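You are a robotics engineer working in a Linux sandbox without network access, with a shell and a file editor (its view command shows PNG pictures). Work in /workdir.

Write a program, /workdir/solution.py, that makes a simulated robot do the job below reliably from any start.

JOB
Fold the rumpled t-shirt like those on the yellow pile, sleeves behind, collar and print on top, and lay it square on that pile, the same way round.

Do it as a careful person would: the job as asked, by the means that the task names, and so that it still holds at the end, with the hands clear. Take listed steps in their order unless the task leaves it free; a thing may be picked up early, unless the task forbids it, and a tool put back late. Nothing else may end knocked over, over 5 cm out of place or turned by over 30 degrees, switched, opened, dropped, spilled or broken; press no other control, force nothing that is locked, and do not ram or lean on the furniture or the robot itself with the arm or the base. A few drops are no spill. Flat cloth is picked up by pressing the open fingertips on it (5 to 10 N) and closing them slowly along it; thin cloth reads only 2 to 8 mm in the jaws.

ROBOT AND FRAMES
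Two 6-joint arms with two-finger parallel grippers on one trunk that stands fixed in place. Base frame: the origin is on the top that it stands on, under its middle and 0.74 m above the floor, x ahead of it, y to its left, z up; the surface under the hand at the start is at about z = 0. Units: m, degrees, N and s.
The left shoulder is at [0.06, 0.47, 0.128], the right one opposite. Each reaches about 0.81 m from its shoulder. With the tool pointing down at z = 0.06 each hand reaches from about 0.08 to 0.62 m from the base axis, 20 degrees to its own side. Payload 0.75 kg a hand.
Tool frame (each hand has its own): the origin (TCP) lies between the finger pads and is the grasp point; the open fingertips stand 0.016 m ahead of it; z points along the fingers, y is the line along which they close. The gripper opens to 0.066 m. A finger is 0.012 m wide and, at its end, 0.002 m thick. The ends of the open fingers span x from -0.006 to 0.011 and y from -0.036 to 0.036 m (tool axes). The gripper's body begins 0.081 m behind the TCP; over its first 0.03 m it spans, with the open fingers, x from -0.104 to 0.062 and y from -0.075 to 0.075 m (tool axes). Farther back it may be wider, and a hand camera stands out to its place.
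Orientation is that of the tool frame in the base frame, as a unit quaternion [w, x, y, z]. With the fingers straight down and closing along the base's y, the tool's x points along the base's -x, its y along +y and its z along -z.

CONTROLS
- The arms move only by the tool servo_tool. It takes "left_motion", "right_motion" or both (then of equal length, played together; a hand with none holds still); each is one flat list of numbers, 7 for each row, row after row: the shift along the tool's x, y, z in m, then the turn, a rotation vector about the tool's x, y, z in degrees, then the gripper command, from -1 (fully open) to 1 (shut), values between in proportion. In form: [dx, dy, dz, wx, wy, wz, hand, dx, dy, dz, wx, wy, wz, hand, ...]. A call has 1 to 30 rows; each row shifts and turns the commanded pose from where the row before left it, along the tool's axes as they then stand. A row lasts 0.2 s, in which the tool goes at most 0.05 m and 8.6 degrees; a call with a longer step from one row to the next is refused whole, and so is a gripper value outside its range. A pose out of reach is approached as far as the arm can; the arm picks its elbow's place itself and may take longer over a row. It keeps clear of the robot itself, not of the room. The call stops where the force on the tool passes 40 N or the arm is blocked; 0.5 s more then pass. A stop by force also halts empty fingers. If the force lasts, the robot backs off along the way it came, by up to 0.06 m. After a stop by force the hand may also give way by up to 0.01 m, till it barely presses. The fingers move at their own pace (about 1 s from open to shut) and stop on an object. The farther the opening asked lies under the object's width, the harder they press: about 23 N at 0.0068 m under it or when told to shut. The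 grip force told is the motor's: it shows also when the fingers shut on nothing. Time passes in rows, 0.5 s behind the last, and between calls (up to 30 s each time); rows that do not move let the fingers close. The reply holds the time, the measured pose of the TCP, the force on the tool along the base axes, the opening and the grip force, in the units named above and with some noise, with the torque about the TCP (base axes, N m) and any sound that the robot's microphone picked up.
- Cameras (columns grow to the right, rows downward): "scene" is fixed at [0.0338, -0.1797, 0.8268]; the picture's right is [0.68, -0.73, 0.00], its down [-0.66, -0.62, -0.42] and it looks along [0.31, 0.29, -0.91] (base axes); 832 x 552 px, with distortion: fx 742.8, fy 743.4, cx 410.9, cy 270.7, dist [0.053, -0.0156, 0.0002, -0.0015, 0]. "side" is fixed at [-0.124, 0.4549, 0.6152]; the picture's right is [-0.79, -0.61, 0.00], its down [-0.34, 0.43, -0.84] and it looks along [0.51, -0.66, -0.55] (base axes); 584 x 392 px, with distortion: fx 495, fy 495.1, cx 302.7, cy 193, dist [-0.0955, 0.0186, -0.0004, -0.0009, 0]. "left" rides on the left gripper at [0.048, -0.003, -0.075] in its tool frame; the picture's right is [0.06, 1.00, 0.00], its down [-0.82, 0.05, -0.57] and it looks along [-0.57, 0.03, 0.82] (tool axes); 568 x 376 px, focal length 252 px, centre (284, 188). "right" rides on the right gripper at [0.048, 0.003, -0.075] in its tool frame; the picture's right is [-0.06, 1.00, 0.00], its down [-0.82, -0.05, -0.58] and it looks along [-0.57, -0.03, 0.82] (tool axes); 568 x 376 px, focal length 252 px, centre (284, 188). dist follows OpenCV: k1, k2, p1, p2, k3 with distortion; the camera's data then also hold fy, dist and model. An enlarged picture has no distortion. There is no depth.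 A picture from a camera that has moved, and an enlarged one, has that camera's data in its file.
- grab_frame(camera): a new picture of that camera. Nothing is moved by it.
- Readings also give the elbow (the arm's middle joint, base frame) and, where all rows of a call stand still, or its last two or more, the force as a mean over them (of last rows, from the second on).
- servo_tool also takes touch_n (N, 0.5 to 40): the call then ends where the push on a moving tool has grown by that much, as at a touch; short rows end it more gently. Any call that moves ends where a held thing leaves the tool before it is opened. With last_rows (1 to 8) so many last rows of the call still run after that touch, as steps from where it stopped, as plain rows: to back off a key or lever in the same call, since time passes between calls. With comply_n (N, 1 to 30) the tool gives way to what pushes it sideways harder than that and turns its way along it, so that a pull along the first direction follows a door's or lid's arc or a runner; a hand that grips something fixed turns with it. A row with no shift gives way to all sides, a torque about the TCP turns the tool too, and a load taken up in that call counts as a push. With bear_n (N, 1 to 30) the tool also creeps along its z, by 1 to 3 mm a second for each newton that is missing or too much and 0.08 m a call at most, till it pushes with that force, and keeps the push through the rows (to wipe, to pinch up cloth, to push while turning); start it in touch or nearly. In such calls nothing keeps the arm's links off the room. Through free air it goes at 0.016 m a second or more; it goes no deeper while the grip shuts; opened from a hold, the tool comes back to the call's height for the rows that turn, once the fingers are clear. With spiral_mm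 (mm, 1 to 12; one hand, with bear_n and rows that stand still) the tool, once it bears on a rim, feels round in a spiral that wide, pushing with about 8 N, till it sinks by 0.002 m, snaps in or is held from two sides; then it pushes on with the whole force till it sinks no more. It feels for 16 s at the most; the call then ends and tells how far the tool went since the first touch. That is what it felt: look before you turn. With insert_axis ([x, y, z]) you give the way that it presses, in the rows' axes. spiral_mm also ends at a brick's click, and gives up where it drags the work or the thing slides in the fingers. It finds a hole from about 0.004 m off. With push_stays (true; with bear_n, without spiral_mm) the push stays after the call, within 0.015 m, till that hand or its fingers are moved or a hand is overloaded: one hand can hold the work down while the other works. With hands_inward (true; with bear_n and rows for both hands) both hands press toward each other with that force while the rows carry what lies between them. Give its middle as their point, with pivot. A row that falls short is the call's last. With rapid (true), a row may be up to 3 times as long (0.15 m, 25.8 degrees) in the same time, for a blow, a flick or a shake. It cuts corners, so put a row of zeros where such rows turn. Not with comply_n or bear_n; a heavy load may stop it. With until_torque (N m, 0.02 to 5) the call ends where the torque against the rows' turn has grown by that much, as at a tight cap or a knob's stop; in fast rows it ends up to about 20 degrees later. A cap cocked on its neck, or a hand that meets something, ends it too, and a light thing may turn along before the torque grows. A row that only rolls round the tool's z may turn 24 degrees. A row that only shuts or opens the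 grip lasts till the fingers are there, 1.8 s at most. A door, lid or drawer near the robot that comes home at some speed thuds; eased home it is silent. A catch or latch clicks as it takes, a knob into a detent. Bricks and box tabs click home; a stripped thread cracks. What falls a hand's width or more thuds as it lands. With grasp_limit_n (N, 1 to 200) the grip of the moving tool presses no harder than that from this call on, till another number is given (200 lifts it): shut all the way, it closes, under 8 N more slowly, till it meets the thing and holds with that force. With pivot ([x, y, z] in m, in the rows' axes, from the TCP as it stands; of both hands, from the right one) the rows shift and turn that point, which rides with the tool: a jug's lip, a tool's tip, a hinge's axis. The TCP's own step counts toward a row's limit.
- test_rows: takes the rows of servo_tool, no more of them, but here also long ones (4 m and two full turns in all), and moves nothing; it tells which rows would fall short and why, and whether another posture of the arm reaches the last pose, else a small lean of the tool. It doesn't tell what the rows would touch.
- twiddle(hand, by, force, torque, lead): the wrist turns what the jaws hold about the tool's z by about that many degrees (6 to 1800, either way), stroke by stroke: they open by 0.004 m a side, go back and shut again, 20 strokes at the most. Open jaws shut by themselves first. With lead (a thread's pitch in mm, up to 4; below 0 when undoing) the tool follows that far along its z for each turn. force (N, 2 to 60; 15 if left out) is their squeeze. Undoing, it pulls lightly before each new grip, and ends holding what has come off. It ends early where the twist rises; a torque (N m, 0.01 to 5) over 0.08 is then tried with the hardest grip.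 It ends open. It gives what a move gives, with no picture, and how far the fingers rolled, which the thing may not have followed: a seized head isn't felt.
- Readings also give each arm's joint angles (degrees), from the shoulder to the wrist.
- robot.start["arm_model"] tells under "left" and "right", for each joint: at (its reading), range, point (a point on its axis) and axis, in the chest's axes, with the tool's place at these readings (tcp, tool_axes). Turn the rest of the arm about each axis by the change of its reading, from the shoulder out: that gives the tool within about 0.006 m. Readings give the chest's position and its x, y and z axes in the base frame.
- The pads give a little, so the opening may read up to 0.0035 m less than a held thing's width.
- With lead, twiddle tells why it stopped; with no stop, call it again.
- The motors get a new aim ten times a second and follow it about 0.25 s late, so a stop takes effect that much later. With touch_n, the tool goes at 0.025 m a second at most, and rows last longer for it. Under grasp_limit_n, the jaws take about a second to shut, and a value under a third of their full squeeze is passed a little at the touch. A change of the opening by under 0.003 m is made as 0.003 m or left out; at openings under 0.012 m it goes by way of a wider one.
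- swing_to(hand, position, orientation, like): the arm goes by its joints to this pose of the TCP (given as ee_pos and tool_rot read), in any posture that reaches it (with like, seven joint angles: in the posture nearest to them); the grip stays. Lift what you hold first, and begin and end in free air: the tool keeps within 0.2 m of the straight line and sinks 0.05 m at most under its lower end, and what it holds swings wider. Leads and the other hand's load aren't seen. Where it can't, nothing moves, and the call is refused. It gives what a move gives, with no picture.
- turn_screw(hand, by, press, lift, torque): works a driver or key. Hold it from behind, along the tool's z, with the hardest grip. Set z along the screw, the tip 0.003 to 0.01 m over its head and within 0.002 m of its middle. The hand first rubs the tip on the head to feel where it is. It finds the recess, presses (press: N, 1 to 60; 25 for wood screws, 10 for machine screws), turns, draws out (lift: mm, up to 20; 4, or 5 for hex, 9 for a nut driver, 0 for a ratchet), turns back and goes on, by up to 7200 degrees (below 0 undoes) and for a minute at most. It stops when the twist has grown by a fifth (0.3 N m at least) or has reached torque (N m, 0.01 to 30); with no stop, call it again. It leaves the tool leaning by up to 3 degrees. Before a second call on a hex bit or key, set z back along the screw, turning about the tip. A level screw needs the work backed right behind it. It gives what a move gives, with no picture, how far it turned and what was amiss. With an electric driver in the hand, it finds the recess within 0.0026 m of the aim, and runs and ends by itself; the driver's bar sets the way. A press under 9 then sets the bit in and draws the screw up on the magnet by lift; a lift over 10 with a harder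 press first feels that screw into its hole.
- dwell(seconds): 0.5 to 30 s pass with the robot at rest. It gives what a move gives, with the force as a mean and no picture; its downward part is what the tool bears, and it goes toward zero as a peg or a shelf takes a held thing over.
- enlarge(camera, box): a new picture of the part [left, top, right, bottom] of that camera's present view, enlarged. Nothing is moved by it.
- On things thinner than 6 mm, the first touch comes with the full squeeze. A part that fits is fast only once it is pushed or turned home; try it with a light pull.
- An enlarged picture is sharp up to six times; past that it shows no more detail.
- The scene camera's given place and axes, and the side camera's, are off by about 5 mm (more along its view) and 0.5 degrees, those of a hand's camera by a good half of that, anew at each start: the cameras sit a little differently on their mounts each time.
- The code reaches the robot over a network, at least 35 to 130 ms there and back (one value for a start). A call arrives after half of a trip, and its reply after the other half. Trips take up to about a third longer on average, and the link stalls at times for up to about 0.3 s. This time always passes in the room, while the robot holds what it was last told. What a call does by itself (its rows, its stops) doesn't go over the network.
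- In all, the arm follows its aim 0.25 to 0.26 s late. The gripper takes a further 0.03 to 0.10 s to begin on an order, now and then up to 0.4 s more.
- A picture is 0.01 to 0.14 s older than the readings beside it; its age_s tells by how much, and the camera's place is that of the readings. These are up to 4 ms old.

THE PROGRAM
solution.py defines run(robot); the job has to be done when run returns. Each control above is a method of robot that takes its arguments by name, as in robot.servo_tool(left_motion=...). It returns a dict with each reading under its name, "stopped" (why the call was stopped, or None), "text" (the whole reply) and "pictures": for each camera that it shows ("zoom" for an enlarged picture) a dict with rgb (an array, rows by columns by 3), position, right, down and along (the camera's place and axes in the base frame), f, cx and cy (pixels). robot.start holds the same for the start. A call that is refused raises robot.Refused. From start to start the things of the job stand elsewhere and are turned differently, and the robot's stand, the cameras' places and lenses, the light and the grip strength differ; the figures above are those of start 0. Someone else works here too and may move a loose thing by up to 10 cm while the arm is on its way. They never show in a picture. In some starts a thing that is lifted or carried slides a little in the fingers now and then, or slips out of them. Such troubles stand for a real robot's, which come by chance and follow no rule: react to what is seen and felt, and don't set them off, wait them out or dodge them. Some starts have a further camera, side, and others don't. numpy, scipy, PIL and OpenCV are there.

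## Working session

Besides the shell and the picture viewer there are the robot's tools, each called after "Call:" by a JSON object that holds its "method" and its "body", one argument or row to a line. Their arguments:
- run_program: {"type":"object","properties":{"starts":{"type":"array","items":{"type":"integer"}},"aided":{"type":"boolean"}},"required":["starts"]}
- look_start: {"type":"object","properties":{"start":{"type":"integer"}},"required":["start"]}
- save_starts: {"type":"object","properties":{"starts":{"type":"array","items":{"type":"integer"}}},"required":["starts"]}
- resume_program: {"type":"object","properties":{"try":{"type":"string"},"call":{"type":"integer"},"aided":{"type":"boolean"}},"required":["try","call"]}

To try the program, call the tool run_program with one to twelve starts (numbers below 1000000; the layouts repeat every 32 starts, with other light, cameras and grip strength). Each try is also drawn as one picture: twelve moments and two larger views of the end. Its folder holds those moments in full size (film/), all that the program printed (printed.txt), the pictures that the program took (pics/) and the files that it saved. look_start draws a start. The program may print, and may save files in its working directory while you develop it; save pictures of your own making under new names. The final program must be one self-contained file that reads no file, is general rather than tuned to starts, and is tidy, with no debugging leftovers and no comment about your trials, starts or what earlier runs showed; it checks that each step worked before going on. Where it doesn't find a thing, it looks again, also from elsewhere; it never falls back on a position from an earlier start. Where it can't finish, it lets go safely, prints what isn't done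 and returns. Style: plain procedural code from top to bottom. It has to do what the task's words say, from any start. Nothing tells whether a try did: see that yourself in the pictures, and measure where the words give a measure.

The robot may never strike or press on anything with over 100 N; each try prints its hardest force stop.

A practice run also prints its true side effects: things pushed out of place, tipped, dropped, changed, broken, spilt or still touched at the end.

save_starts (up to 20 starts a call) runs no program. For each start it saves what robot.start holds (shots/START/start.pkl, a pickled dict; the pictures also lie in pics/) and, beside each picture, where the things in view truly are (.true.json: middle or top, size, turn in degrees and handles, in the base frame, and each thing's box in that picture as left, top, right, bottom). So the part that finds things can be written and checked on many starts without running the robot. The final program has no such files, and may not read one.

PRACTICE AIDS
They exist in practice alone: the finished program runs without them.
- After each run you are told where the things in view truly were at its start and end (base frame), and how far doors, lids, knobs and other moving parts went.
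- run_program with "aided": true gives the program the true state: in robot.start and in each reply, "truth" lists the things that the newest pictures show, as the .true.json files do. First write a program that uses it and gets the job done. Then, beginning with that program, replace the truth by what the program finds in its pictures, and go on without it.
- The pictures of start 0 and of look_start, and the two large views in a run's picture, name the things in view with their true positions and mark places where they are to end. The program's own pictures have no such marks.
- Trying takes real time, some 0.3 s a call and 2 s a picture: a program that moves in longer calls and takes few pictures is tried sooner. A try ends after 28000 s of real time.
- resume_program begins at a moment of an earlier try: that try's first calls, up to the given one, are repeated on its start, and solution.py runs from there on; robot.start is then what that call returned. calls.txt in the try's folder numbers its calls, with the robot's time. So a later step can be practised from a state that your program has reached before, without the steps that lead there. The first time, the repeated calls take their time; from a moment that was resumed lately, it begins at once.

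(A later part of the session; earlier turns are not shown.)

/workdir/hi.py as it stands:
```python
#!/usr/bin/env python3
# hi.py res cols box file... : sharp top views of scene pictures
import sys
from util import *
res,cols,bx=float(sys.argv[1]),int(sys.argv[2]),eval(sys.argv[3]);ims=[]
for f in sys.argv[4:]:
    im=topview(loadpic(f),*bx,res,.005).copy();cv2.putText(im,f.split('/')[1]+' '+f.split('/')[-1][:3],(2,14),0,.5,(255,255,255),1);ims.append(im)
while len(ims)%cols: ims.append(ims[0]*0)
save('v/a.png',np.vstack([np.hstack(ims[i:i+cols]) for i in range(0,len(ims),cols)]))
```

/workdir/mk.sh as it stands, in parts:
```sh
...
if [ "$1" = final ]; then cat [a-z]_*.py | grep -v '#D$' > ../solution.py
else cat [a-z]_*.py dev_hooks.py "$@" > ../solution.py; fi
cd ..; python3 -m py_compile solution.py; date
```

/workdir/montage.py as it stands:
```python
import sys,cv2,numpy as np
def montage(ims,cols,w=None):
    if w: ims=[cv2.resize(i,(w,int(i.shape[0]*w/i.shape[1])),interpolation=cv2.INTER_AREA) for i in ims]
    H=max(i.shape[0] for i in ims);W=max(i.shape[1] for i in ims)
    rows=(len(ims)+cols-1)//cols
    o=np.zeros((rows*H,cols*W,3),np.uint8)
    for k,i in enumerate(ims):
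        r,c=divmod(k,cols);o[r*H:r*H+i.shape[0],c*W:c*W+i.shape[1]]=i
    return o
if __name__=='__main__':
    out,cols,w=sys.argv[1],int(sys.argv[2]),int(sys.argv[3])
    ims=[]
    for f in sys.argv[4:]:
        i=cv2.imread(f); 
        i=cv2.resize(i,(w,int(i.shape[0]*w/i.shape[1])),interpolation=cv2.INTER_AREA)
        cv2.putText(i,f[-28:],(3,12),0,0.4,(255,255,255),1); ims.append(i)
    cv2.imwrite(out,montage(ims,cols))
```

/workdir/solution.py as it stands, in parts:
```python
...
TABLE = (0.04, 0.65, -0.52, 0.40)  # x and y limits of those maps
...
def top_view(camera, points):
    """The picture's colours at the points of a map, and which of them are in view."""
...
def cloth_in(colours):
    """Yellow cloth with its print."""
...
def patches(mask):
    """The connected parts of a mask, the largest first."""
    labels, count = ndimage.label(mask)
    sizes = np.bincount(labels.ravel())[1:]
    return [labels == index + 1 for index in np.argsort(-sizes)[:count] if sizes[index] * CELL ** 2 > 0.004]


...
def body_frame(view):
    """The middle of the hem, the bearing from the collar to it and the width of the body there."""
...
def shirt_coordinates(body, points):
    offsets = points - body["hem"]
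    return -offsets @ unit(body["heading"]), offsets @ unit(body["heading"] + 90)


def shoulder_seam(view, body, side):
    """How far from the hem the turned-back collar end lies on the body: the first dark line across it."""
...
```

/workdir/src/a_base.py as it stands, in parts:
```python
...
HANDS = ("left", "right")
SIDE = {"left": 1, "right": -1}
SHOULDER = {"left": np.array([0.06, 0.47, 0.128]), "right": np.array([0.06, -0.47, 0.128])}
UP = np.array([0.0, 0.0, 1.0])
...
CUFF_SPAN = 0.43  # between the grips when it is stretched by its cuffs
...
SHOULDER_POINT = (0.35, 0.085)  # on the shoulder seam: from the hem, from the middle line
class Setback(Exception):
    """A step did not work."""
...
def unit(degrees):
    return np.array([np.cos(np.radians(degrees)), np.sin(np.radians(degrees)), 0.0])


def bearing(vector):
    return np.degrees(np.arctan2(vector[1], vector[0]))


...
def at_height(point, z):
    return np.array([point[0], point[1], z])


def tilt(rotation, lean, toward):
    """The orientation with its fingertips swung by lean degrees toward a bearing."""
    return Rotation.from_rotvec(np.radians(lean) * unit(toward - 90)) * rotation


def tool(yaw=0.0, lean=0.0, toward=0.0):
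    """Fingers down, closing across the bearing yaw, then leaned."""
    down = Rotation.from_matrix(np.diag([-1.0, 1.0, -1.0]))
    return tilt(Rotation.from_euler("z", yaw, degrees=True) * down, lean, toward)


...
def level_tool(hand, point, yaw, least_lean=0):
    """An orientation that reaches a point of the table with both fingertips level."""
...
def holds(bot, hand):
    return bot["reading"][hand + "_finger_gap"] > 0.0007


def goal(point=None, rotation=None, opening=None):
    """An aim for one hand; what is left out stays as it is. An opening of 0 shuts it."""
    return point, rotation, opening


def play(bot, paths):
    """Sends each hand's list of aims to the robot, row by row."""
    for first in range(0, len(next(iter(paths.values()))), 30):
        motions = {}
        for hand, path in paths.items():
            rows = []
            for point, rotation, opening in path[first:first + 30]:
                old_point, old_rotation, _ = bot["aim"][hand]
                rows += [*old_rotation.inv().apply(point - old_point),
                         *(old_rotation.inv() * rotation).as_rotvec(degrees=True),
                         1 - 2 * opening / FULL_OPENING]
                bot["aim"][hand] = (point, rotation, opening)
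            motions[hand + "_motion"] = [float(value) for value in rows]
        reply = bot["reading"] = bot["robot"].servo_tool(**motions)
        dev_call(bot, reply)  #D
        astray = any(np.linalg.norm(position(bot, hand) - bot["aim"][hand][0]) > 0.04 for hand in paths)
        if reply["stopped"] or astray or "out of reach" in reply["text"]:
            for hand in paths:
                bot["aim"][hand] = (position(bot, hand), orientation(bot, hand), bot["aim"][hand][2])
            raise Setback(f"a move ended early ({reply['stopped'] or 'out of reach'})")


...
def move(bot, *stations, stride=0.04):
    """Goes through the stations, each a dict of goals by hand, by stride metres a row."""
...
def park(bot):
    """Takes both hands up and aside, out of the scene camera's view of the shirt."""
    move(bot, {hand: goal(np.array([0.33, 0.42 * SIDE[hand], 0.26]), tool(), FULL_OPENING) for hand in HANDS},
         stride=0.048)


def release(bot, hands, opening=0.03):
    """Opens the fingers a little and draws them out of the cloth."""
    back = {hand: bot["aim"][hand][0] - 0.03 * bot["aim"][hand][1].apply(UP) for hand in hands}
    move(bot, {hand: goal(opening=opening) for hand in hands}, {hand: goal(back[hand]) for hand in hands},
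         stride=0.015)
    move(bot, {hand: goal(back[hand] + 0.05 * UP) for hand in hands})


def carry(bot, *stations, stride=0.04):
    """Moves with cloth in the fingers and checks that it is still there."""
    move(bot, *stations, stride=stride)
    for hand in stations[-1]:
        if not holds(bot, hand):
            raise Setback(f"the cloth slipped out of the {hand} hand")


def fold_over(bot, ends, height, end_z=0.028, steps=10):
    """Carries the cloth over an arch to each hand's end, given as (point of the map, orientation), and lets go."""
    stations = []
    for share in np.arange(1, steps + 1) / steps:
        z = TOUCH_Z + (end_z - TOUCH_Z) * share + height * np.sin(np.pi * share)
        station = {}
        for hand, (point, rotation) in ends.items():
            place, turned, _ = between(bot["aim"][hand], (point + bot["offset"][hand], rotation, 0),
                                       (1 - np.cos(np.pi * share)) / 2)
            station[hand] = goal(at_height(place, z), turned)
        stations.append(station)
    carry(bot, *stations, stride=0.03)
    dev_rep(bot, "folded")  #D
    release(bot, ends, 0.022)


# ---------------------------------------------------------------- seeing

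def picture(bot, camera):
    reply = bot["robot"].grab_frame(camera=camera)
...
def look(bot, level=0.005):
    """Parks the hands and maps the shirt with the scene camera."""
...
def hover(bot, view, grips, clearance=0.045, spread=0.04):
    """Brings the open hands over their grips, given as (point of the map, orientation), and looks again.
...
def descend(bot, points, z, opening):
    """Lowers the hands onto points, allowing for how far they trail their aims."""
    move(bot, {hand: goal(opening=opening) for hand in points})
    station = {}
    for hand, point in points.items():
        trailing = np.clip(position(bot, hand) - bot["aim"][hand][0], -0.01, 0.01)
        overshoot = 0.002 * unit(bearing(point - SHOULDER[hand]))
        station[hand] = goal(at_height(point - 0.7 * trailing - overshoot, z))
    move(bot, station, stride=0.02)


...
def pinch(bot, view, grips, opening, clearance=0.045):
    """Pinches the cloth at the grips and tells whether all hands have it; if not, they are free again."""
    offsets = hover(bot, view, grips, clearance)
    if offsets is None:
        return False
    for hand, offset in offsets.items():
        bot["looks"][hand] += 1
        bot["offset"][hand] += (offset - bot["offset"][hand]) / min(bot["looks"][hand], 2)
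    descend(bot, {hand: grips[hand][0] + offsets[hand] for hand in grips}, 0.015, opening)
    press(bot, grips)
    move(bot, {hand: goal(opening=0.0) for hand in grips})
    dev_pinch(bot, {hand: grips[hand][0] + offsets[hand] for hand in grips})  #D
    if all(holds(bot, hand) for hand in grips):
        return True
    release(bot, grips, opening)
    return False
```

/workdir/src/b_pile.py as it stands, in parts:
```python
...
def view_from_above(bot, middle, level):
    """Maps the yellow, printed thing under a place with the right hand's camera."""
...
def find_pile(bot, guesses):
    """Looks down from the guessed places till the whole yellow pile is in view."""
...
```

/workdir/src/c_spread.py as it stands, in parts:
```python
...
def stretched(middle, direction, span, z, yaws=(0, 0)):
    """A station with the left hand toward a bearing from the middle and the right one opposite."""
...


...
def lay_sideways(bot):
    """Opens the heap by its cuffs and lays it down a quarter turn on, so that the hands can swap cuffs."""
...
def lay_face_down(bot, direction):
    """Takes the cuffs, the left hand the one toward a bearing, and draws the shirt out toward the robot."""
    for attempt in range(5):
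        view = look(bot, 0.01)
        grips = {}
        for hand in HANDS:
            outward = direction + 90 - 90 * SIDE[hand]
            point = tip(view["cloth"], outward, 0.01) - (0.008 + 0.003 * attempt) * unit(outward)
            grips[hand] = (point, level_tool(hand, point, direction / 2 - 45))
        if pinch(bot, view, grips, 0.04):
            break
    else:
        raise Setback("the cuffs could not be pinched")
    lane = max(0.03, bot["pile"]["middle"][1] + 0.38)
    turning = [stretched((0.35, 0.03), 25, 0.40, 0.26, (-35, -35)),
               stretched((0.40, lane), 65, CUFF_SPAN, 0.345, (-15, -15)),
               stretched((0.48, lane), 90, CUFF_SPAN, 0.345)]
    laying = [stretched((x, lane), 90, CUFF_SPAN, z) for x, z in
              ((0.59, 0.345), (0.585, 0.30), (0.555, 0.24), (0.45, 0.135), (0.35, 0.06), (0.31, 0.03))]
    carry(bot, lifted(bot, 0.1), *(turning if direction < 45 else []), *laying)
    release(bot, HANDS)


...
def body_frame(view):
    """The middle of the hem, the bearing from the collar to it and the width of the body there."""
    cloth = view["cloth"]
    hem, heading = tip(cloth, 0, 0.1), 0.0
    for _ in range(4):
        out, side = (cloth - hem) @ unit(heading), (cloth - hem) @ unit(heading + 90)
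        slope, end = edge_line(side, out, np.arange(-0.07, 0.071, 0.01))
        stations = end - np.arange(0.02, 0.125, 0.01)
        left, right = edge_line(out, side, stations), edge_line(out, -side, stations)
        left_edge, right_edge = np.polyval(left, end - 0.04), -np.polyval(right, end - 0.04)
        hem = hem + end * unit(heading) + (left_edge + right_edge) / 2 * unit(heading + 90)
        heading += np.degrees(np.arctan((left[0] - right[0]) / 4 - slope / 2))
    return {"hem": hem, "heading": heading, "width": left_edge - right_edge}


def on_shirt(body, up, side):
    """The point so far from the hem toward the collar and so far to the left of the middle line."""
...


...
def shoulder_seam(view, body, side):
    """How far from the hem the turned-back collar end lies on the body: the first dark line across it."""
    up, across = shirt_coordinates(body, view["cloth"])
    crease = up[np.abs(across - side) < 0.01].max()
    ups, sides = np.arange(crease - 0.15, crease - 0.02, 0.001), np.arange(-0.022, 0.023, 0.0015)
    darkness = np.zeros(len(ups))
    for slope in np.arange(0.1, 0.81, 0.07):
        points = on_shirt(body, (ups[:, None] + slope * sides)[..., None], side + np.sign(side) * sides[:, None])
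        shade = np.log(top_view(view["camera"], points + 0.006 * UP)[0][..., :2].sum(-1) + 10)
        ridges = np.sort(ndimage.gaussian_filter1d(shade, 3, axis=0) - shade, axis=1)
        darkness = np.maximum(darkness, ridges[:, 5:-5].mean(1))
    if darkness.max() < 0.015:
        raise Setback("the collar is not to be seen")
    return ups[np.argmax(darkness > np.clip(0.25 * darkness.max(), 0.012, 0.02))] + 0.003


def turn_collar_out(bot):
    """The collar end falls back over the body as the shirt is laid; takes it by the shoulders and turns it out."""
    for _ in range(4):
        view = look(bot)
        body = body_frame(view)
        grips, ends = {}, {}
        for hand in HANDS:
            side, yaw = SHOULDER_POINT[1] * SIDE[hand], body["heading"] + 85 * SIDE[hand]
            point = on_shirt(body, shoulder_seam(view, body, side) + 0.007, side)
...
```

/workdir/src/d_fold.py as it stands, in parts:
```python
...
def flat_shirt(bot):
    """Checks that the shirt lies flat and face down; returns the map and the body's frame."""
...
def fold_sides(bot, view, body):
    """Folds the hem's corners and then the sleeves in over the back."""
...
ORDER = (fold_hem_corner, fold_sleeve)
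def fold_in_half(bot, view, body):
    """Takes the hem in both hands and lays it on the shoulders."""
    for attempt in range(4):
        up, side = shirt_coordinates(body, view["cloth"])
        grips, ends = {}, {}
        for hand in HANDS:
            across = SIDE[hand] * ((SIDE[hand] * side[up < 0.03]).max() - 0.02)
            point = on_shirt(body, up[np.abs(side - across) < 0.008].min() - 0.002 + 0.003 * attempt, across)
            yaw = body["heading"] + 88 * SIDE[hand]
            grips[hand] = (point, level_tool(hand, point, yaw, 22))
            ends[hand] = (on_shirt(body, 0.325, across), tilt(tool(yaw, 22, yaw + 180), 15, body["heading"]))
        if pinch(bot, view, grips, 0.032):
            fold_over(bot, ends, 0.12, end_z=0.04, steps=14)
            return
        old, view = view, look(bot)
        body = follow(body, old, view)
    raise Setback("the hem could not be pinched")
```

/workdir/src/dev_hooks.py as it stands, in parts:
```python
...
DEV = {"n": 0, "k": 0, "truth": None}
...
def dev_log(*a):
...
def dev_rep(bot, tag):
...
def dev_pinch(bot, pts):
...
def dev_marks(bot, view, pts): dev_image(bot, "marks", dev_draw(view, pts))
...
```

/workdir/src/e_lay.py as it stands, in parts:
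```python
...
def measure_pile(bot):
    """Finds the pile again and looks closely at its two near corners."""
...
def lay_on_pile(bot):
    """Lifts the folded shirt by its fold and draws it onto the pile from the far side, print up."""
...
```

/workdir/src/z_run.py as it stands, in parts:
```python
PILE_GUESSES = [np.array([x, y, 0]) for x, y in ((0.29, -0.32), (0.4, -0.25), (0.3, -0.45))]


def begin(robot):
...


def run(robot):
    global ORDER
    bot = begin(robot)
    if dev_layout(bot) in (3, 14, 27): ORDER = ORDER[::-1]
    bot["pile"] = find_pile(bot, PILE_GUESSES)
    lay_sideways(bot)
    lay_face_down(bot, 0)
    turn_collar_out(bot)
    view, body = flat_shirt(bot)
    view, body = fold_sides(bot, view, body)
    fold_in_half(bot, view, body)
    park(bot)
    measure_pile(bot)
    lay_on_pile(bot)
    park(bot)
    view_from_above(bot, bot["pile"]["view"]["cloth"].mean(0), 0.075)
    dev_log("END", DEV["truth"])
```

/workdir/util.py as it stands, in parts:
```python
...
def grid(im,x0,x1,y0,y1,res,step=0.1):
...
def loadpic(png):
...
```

View /workdir/v/a.png

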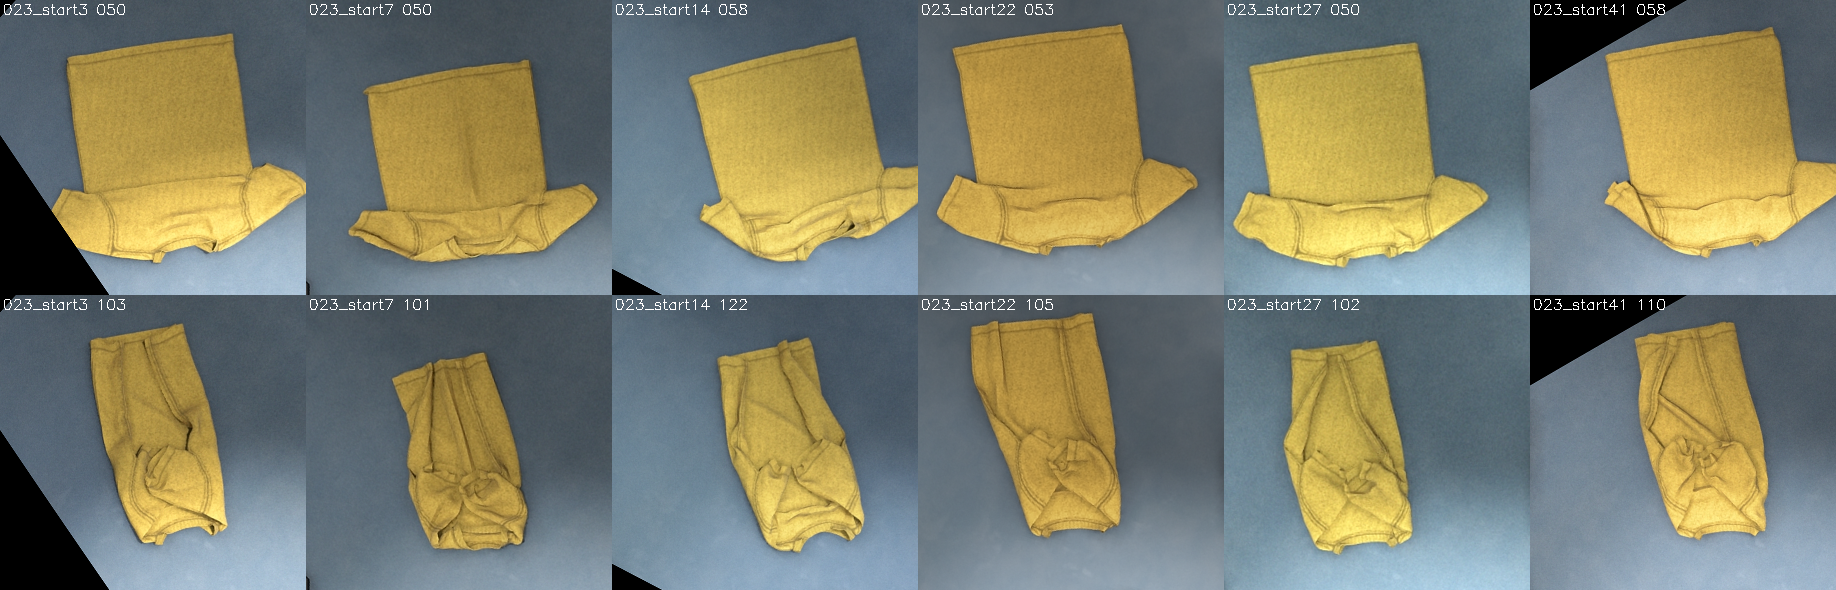

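```bash
cd /workdir; for s in 7 14 41; do tail -c 900 runs/023_start$s/printed.txt | tail -3; tail -1 runs/023_start$s/calls.txt | cut -c1-700; done; ls runs/023_start41; cat util.py | head -60; ls *.py
```

```text
  File "solution.py", line 134, in play
    raise Setback(f"a move ended early ({reply['stopped'] or 'out of reach'})")
<run_path>.Setback: a move ended early (out of reach)
91 144.2 s servo_tool
  File "solution.py", line 134, in play
    raise Setback(f"a move ended early ({reply['stopped'] or 'out of reach'})")
<run_path>.Setback: a move ended early (out of reach)
111 181.1 s servo_tool
  File "solution.py", line 134, in play
    raise Setback(f"a move ended early ({reply['stopped'] or 'out of reach'})")
<run_path>.Setback: a move ended early (out of reach)
101 147.6 s servo_tool
calls.txt
d01_002_above.png
d02_004_above.png
d03_006_look.png
d04_008_match_l.png
d05_009_match_r.png
d06_018_look.png
d07_020_match_l.png
d08_021_match_r.png
d09_031_look.png
d10_031_marks.png
d11_033_match_l.png
d12_034_match_r.png
d13_048_look.png
d14_050_match_l.png
d15_059_look.png
d16_061_match_r.png
d17_070_look.png
d18_072_match_l.png
d19_081_look.png
d20_083_match_r.png
d21_092_look.png
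d22_094_match_l.png
d23_095_match_r.png
film
film.png
log.txt
pics
printed.txt
solution.py
state_006.pkl
state_018.pkl
state_031.pkl
state_048.pkl
state_059.pkl
state_070.pkl
state_081.pkl
state_092.pkl
import numpy as np, cv2, pickle, json, glob
from montage import montage
def project(cam,P):
    P=np.asarray(P,float); d=P-np.array(cam['position'])
    x=d@np.array(cam['right']);y=d@np.array(cam['down']);z=d@np.array(cam['along'])
    x=x/z;y=y/z
    if cam.get('dist') is not None:
        k1,k2,p1,p2,k3=cam['dist'];r2=x*x+y*y;k=1+k1*r2+k2*r2*r2+k3*r2**3
        x,y=x*k+2*p1*x*y+p2*(r2+2*x*x),y*k+p1*(r2+2*y*y)+2*p2*x*y
    return np.stack([cam['cx']+cam['f']*x,cam['cy']+cam.get('fy',cam['f'])*y],-1)
def topview(cam,x0,x1,y0,y1,res,z=0):
    xs=np.arange(x1,x0,-res);ys=np.arange(y1,y0,-res)
    X,Y=np.meshgrid(xs,ys,indexing='ij')
    uv=project(cam,np.stack([X,Y,np.full_like(X,z)],-1)).astype(np.float32)
    return cv2.remap(cam['rgb'],uv[...,0],uv[...,1],cv2.INTER_CUBIC)
def grid(im,x0,x1,y0,y1,res,step=0.1):
    im=im.copy()
    for x in np.arange(np.ceil(x0/step)*step,x1,step):
        r=int((x1-x)/res);cv2.line(im,(0,r),(8,r),(255,255,255),1);cv2.putText(im,f'{x:.2f}',(10,r+4),0,0.35,(255,255,255),1)
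        for y in np.arange(np.ceil(y0/step)*step,y1,step):
            c=int((y1-y)/res);cv2.drawMarker(im,(c,r),(255,255,255),cv2.MARKER_CROSS,5,1)
    for y in np.arange(np.ceil(y0/step)*step,y1,step):
        c=int((y1-y)/res);cv2.putText(im,f'{y:.2f}',(c-14,12),0,0.35,(255,255,255),1)
    return im
def save(f,rgb): cv2.imwrite(f,rgb[...,::-1])
def loadpic(png):
    c=json.load(open(png[:-4]+'.json')); c['rgb']=cv2.imread(png)[...,::-1].copy(); return c
common.py
dev.py
e2.py
exp.py
hi.py
idx.py
montage.py
sheet.py
solution.py
t1.py
t2.py
t3.py
t4.py
t5.py
t6.py
t7.py
util.py
```

```bash
cd /workdir; python3 -c "
import pickle,json
s=pickle.load(open('shots/0/start.pkl','rb'))
print(json.dumps(s['arm_model']))
print([k for k in s])
"; python3 -c "
import json
for t in json.load(open('shots/0/pics/'+[f for f in __import__('os').listdir('shots/0/pics') if 'scene.true' in f][0])): print(t)" | cut -c1-900
```

```text
{"left": {"at": [50.69, 10.39, 0.0, 76.58, 0.01, 93.73, 50.61], "range": [[-175.0, 175.0], [-104.0, 70.0], [0.0, 0.0], [2.0, 178.0], [-175.0, 175.0], [-105.0, 126.0], [-175.0, 175.0]], "point": [[0.06, 0.47, -0.048], [0.06, 0.47, 0.0], [0.06, 0.47, 0.0], [0.1314, 0.3828, 0.2844], [0.2579, 0.2283, 0.2949], [0.3212, 0.151, 0.3002], [0.3204, 0.152, 0.1955]], "axis": [[0.0, 0.0, -1.0], [0.7737, 0.6335, 0.0], [0.0, 0.0, 0.0], [0.7737, 0.6335, 0.0], [-0.6327, 0.7726, -0.0528], [0.7737, 0.6335, -0.0003], [0.008, -0.0094, 0.9999]], "slides": [false, false, false, false, false, false, false], "tcp": [0.3197, 0.1529, 0.1005], "tool_axes": [[-1.0, 0.0005, 0.0072], [0.0006, 1.0, 0.0094], [-0.0072, 0.0094, -0.9999]]}, "right": {"at": [52.91, 23.98, 0.0, 51.57, 0.02, 105.28, 52.85], "range": [[-175.0, 175.0], [-104.0, 70.0], [0.0, 0.0], [2.0, 178.0], [-175.0, 175.0], [-105.0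, 126.0], [-175.0, 175.0]], "point": [[0.06, -0.47, -0.048], [0.06, -0.47, 0.0], [0.06, -0.47, 0.0], [0.1663, -0.3293, 0.2499], [0.2832, -0.1749, 0.2998], [0.3416, -0.0976, 0.3248], [0.3406, -0.0988, 0.2201]], "axis": [[0.0, 0.0, 1.0], [-0.7977, 0.6031, 0.0], [0.0, 0.0, 0.0], [-0.7977, 0.6031, 0.0], [0.584, 0.7724, 0.2495], [-0.7977, 0.603, 0.0004], [-0.0091, -0.0114, -0.9999]], "slides": [false, false, false, false, false, false, false], "tcp": [0.3398, -0.0999, 0.1251], "tool_axes": [[-1.0, -0.0003, 0.0083], [-0.0004, 0.9999, -0.0114], [-0.0083, -0.0114, -0.9999]]}}
['stopped', 'text', 'clock', 'left_ee_pos', 'left_tool_rot', 'left_wrist_force', 'left_wrist_torque', 'left_finger_gap', 'left_grasp_force', 'left_joint angles', 'left_elbow', 'right_ee_pos', 'right_tool_rot', 'right_wrist_force', 'right_wrist_torque', 'right_finger_gap', 'right_grasp_force', 'right_joint angles', 'right_elbow', 'chest position', 'chest axes', 'pictures', 'arm_model']
time_s
things
```

```bash
cd /workdir; F=""; for s in 27 41; do F="$F $(ls runs/023_start$s/pics/*scene.png | tail -6)"; done; ./hi.py 0.0017 6 '(0.08,0.58,-0.14,0.38)' $F; tail -5 runs/023_start45/log.txt | cut -c1-400
```

```text
#14 pinch t=17.6 l: p=[0.2439, 0.1739, 0.0206] miss=[0.0007, -0.0004] Fz=7.3 gap=0.0026; r: p=[0.4102, 0.0366, 0.0123] miss=[-0.0035, 0.0028] Fz=9.2 gap=0.002;
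#20 look t=30.3 err {left=[-0.01, 0.0, 0.0] right=[-0.018, -0.018, 0.0]} own [[0.4790 0.1040 0.0020] [0.2180 0.1460 0.0010] [0.1230 0.0040 0.0010] [0.5450 0.0160 0.0010]] neck [0.3340 0.0270 0.0020] 0.5500 0.0390
#22 match left [0.5529, 0.0219] shift [-0.004, -0.004] total [-0.014, -0.004] score 0.9575
#23 match right [0.145, 0.004] shift [0.02, 0.022] total [0.002, 0.004] score 0.9787
#25 NOTE stopped in row 3 (left hand): the force on the tool passed its limit at 40 N (the readings are from after the stop); the commanded pose is now the measured one 
```

View /workdir/v/a.png

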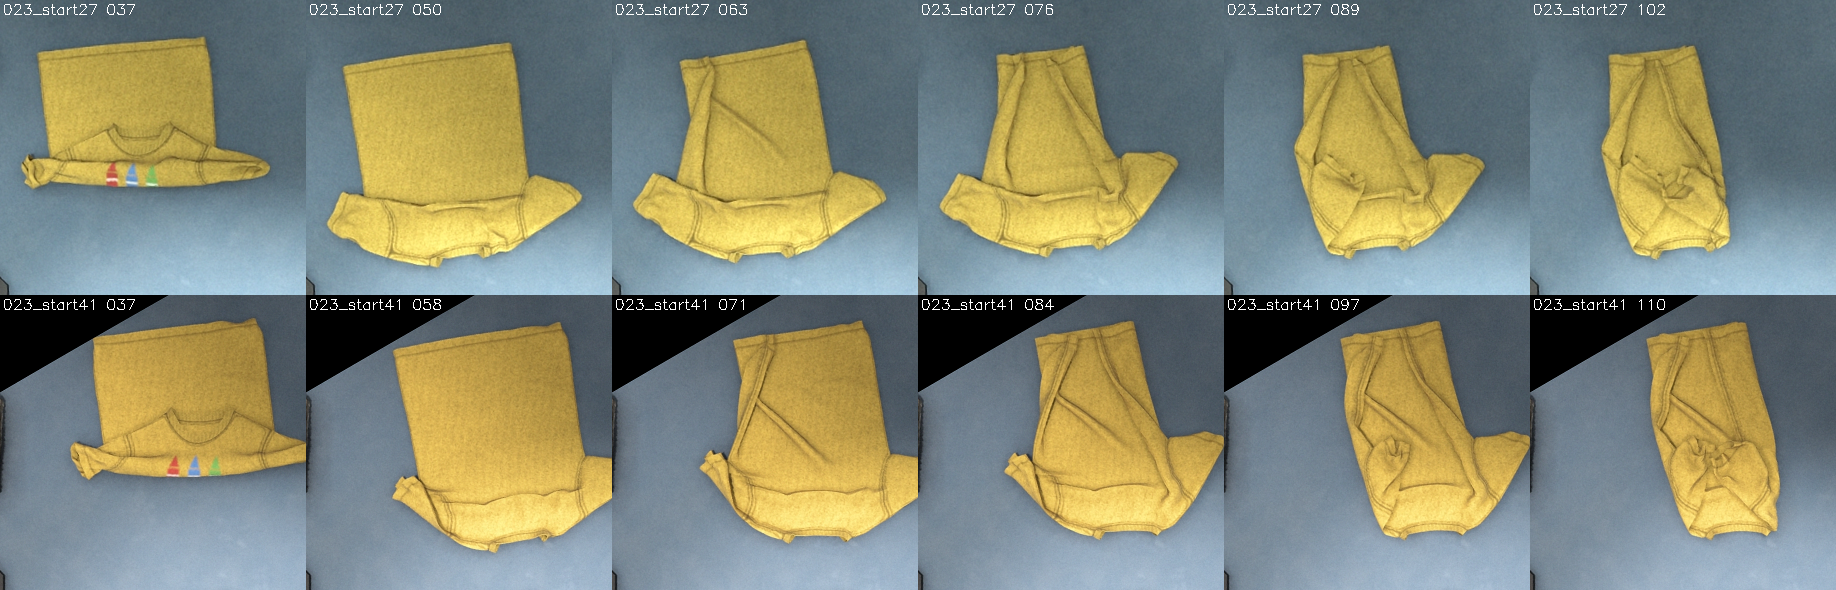

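```bash
cd /workdir; cat t6.py | head -40; ls runs | tr '\n' ' ' | cut -c1-3000
```

```text
import pickle,glob,json,numpy as np,cv2
exec(open('solution.py').read())
ims=[]
for s in range(32):
    st=pickle.load(open(f'shots/{s}/start.pkl','rb'));c=st['pictures']['scene']
    pts=grid(*TABLE,.005);col,ins=top_view(c,pts)
    im=col*ins[...,None]
    if 'side' in st['pictures']:
        c2,i2=top_view(st['pictures']['side'],pts);k=i2&~ins;im[k]=c2[k]*[1,.5,.5]
    im=im.astype(np.uint8).copy()
    f=lambda x,y:(int((y-TABLE[2])/CELL),int((x-TABLE[0])/CELL))
    cv2.rectangle(im,f(.13,-.1),f(.55,.27),(255,255,255),2)
    im=cv2.resize(im[::-1,::-1,::-1],(230,152));cv2.putText(im,f"{s} {np.round(c['position'],2)}",(2,146),0,.4,(255,255,255),1);ims.append(im)
cv2.imwrite('v/a.png',np.vstack([np.hstack(ims[i:i+8]) for i in range(0,32,8)]))
003_start12 004_start12 005_start12 006_start12 007_start12 008_start12 008_start13 008_start19 008_start2 009_start12 009_start13 009_start19 009_start2 009_start4 009_start5 010_start12 010_start13 010_start19 010_start2 010_start4 010_start5 011_start4 012_start0 012_start10 012_start12 012_start13 012_start19 012_start21 012_start4 012_start5 012_start6 012_start9 013_start9 014_start9 015_start9 016_start9 017_start9 018_start9 019_start9 020_start9 021_start0 021_start12 021_start13 021_start19 021_start2 021_start4 021_start5 021_start6 021_start9 022_start1 022_start14 022_start22 022_start27 022_start3 022_start30 022_start34 022_start45 022_start7 022_start8 023_start1 023_start14 023_start22 023_start27 023_start3 023_start30 023_start41 023_start45 023_start7 
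```

```bash
cd /workdir; cat > t8.py <<'EOF'
import glob,json,numpy as np,cv2,sys
from util import loadpic
exec(open('solution.py').read())
def mk(png,level=.005):
    cam=loadpic(png);pts=grid(*TABLE,level);col,ins=top_view(cam,pts)
    m=cloth_in(col)&ins&(pts[...,1]>-0.2)
    f=patches(m)[0]
    return {"points":pts,"colours":col,"mask":f,"cloth":pts[f]*[1,1,0],"camera":cam}
if __name__=='__main__':
  for d in sorted(glob.glob('runs/02[23]_*')):
    fs=sorted(glob.glob(d+'/pics/*scene.png'))
    if len(fs)<4: continue
    v=mk(fs[3]);b=body_frame(v);up,ac=shirt_coordinates(b,v['cloth'])
    o=[]
    for side in (.085,-.085):
        cr=up[np.abs(ac-side)<.01].max()
        try: s=shoulder_seam(v,b,side)
        except Setback: s=np.nan
        o+=[cr,s,s-(2*cr-.35)]
    print(d[5:].ljust(12),round(b['heading'],1),round(b['width'],3),np.round(o,3))
EOF
python3 t8.py
```

```text
022_start1   8.9 0.29 [ 0.248  0.176  0.03   0.268  0.173 -0.013]
022_start14  16.6 0.286 [ 0.249  0.18   0.032  0.265  0.175 -0.005]
022_start22  7.6 0.292 [ 0.249  0.165  0.017  0.256  0.16  -0.002]
022_start27  4.6 0.289 [0.244 0.173 0.035 0.258 0.17  0.004]
022_start3   8.7 0.292 [ 0.252  0.172  0.018  0.263  0.168 -0.008]
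022_start30  1.5 0.294 [0.249 0.173 0.025 0.244 0.157 0.019]
022_start34  5.9 0.293 [ 0.258  0.18   0.014  0.267  0.179 -0.005]
022_start45  -1.5 0.292 [0.233 0.152 0.036 0.242 0.142 0.008]
022_start7   3.1 0.29 [0.237 0.173 0.049 0.25  0.174 0.024]
022_start8   9.5 0.206 [ 0.226    nan    nan  0.317  0.248 -0.036]
023_start1   0.0 0.29 [ 0.264  0.183  0.005  0.258  0.111 -0.055]
023_start14  11.1 0.288 [ 0.248  0.175  0.029  0.258  0.166 -0.   ]
023_start22  5.7 0.287 [ 0.249  0.168  0.02   0.261  0.162 -0.01 ]
023_start27  5.3 0.289 [0.233 0.159 0.043 0.251 0.158 0.006]
023_start3   6.6 0.286 [0.239 0.168 0.04  0.253 0.158 0.002]
023_start30  -0.8 0.29 [ 0.255  0.108 -0.052  0.245  0.133 -0.007]
023_start41  6.6 0.291 [ 0.245  0.166  0.026  0.26   0.157 -0.013]
023_start7   9.5 0.285 [0.248 0.172 0.026 0.254 0.178 0.02 ]
```

```bash
cd /workdir; python3 - <<'EOF'
import re
def sub(f,a,b):
    s=open(f).read(); assert a in s,(f,a); open(f,'w').write(s.replace(a,b))
A,C,D,E,Z,H=['src/'+n for n in ('a_base.py','c_spread.py','d_fold.py','e_lay.py','z_run.py','dev_hooks.py')]
# seam prior
sub(C,'''    crease = up[np.abs(across - side) < 0.01].max()
    ups, sides = np.arange(crease - 0.15, crease - 0.02, 0.001), np.arange(-0.022, 0.023, 0.0015)
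''','''    crease = np.mean([up[np.abs(across - sign * side) < 0.01].max() for sign in (1, -1)])
    mirrored = 2 * crease - SHOULDER_POINT[0]
    ups, sides = np.arange(mirrored - 0.012, mirrored + 0.06, 0.001), np.arange(-0.022, 0.023, 0.0015)
''')
s=open(C).read()
s=s[:s.index('def turn_collar_out')]+'''def pinch_top_layer(bot, points, inward):
    """Shuts the fingers at heights near the cloth till each hand has the top layer without the body under it."""
    descend(bot, points, 0.024, 0.034)
    left_to_do = list(HANDS)
    for _ in range(9):
        move(bot, {hand: goal(opening=0.0) for hand in left_to_do})
        dev_pinch(bot, {hand: points[hand] for hand in left_to_do})  #D
        steps = {}
        for hand in left_to_do:
            if not holds(bot, hand):
                steps[hand] = -0.003 * UP
            elif bot["reading"][hand + "_finger_gap"] > TWO_LAYERS:
                steps[hand] = 0.004 * UP + 0.004 * inward
        if not steps:
            return
        left_to_do = list(steps)
        move(bot, {hand: goal(opening=0.034) for hand in steps})
        move(bot, {hand: goal(bot["aim"][hand][0] + step) for hand, step in steps.items()})
    raise Setback("the shoulders could not be pinched")


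TWO_LAYERS = 0.0025


def turn_collar_out(bot):
    """The collar end falls back over the body as the shirt is laid; takes it by the shoulders and turns it out."""
    for _ in range(4):
        view = look(bot)
        body = body_frame(view)
        grips, ends = {}, {}
        for hand in HANDS:
            side, yaw = SHOULDER_POINT[1] * SIDE[hand], body["heading"] + 85 * SIDE[hand]
            point = on_shirt(body, shoulder_seam(view, body, side) + 0.009, side)
            end = on_shirt(body, SHOULDER_POINT[0], side)
            grips[hand], ends[hand] = (point, level_tool(hand, point, yaw)), (end, tool(85 * SIDE[hand]))
        dev_log("body", body)  #D
        dev_marks(bot, view, [grips[hand][0] for hand in HANDS])  #D
        offsets = hover(bot, view, grips, spread=0.06)
        if offsets:
            break
    else:
        raise Setback("the shoulders could not be found")
    pinch_top_layer(bot, {hand: grips[hand][0] + (offsets[hand] + bot["offset"][hand]) / 2 for hand in HANDS},
                    -unit(body["heading"]))
    arch(bot, ends, 0.075)
    # A short pull by both shoulders draws the body straight.
    middle = [min(0.14, max(0.125, ends["left"][0][0] - 0.02)), (ends["left"][0][1] + ends["right"][0][1]) / 2, 0.028]
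    carry(bot, {hand: goal(middle + SIDE[hand] * SHOULDER_POINT[1] * unit(90) + bot["offset"][hand]
                           - bot["offset"]["right"] * [1, 0, 0]) for hand in HANDS}, stride=0.015)
    dev_rep(bot, "pulled")  #D
    release(bot, HANDS, 0.022)
'''
s=s.replace('lane = max(0.03, bot["pile"]["middle"][1] + 0.38)','lane = max(0.02, bot["pile"]["middle"][1] + 0.365)')
s=s.replace('''stretched((x, lane), 90, CUFF_SPAN, z) for x, z in
              ((0.59, 0.345), (0.585, 0.30), (0.555, 0.24), (0.45, 0.135), (0.35, 0.06), (0.31, 0.03))]''','''stretched((x, lane), 86, CUFF_SPAN, z) for x, z in
              ((0.59, 0.345), (0.585, 0.30), (0.56, 0.24), (0.46, 0.135), (0.365, 0.06), (0.325, 0.03))]''')
open(C,'w').write(s)
sub(A,'''def fold_over(bot, ends, height, end_z=0.028, steps=10):
    """Carries the cloth over an arch to each hand's end, given as (point of the map, orientation), and lets go."""''','''def arch(bot, ends, height, end_z=0.028, steps=10):
    """Carries the cloth over an arch to each hand's end, given as (point of the map, orientation)."""''')
sub(A,'''    dev_rep(bot, "folded")  #D
    release(bot, ends, 0.022)
''','''    dev_rep(bot, "folded")  #D


def fold_over(bot, ends, height, end_z=0.028, steps=10):
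    arch(bot, ends, height, end_z, steps)
    release(bot, ends, 0.022)
''')
sub(A,'''        overshoot = 0.002 * unit(bearing(point - SHOULDER[hand]))
        station[hand] = goal(at_height(point - 0.7 * trailing - overshoot, z))
''','''        overshoot = 0.002 * unit(bearing(point - SHOULDER[hand]))
        margin = 0.04 * (1 + bot["aim"][hand][1].apply(UP)[2])  # a leaned hand touches sooner
        station[hand] = goal(at_height(point - 0.7 * trailing - overshoot, z + margin))
''')
sub(A,'for _ in range(4):\n        station = {}\n        for hand in hands:\n            missing','for _ in range(6):\n        station = {}\n        for hand in hands:\n            missing')
sub(A,'for hand in grips}, 0.015, opening)','for hand in grips}, 0.017, opening)')
sub(D,'''            yaw = body["heading"] + 88 * SIDE[hand]
            grips[hand] = (point, level_tool(hand, point, yaw, 22))
            ends[hand] = (on_shirt(body, 0.325, across), tilt(tool(yaw, 22, yaw + 180), 15, body["heading"]))''','''            yaw = body["heading"] - 90 * SIDE[hand]
            grips[hand] = (point, level_tool(hand, point, yaw, 36))
            ends[hand] = (on_shirt(body, 0.325, across), tool(yaw, 36, yaw))''')
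sub(A,'''        if reply["stopped"] or astray or "out of reach" in reply["text"]:
''','''        if reply["stopped"] or astray or "out of reach" in reply["text"]:
            dev_log("STOP", reply["text"].replace("\\n", " | "), bot["aim"])  #D
''')
s=open(Z).read()
s=s[:s.index('def run(robot)')]+'''def work(bot):
    global ORDER
    if int(bot["reading"]["left_ee_pos"][0] * 1e3) % 3: ORDER = ORDER[::-1]
    dev_log("ORDER", ORDER[0].__name__)
    bot["pile"] = find_pile(bot, PILE_GUESSES)
    lay_sideways(bot)
    lay_face_down(bot, 0)
    turn_collar_out(bot)
    view, body = flat_shirt(bot)
    view, body = fold_sides(bot, view, body)
    fold_in_half(bot, view, body)
    park(bot)
    measure_pile(bot)
    lay_on_pile(bot)
    park(bot)
    view_from_above(bot, bot["pile"]["view"]["cloth"].mean(0), 0.075)
    dev_log("END", DEV["truth"])


def run(robot):
    bot = begin(robot)
    try:
        work(bot)
    except Exception as e:
        import traceback
        dev_log(traceback.format_exc())
        print(repr(e), traceback.extract_tb(e.__traceback__)[2].name)
'''
open(Z,'w').write(s)
EOF
./mk.sh; python3 t8.py | cut -c1-90
```

```text
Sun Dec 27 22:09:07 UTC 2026
022_start1   8.9 0.29 [ 0.248  0.176  0.03   0.268  0.173 -0.013]
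022_start14  16.6 0.286 [ 0.249  0.18   0.031  0.265  0.175 -0.006]
022_start22  7.6 0.292 [ 0.249  0.165  0.016  0.256  0.159 -0.002]
022_start27  4.6 0.289 [0.244 0.174 0.035 0.258 0.17  0.005]
022_start3   8.7 0.292 [ 0.252  0.173  0.018  0.263  0.168 -0.009]
022_start30  1.5 0.294 [0.249 0.172 0.025 0.244 0.156 0.019]
022_start34  5.9 0.293 [ 0.258  0.18   0.014  0.267  0.179 -0.005]
022_start45  -1.5 0.292 [0.233 0.151 0.035 0.242 0.143 0.009]
022_start7   3.1 0.29 [0.237 0.173 0.05  0.25  0.174 0.025]
022_start8   9.5 0.206 [ 0.226    nan    nan  0.317  0.248 -0.036]
023_start1   0.0 0.29 [0.264 0.183 0.005 0.258 0.166 0.   ]
023_start14  11.1 0.288 [ 0.248  0.176  0.029  0.258  0.167 -0.   ]
023_start22  5.7 0.287 [ 0.249  0.167  0.02   0.261  0.161 -0.01 ]
023_start27  5.3 0.289 [0.233 0.159 0.044 0.251 0.158 0.005]
023_start3   6.6 0.286 [0.239 0.168 0.04  0.253 0.157 0.001]
023_start30  -0.8 0.29 [ 0.255  0.153 -0.007  0.245  0.141  0.001]
023_start41  6.6 0.291 [ 0.245  0.166  0.026  0.26   0.157 -0.013]
023_start7   9.5 0.285 [0.248 0.171 0.026 0.254 0.178 0.019]
```

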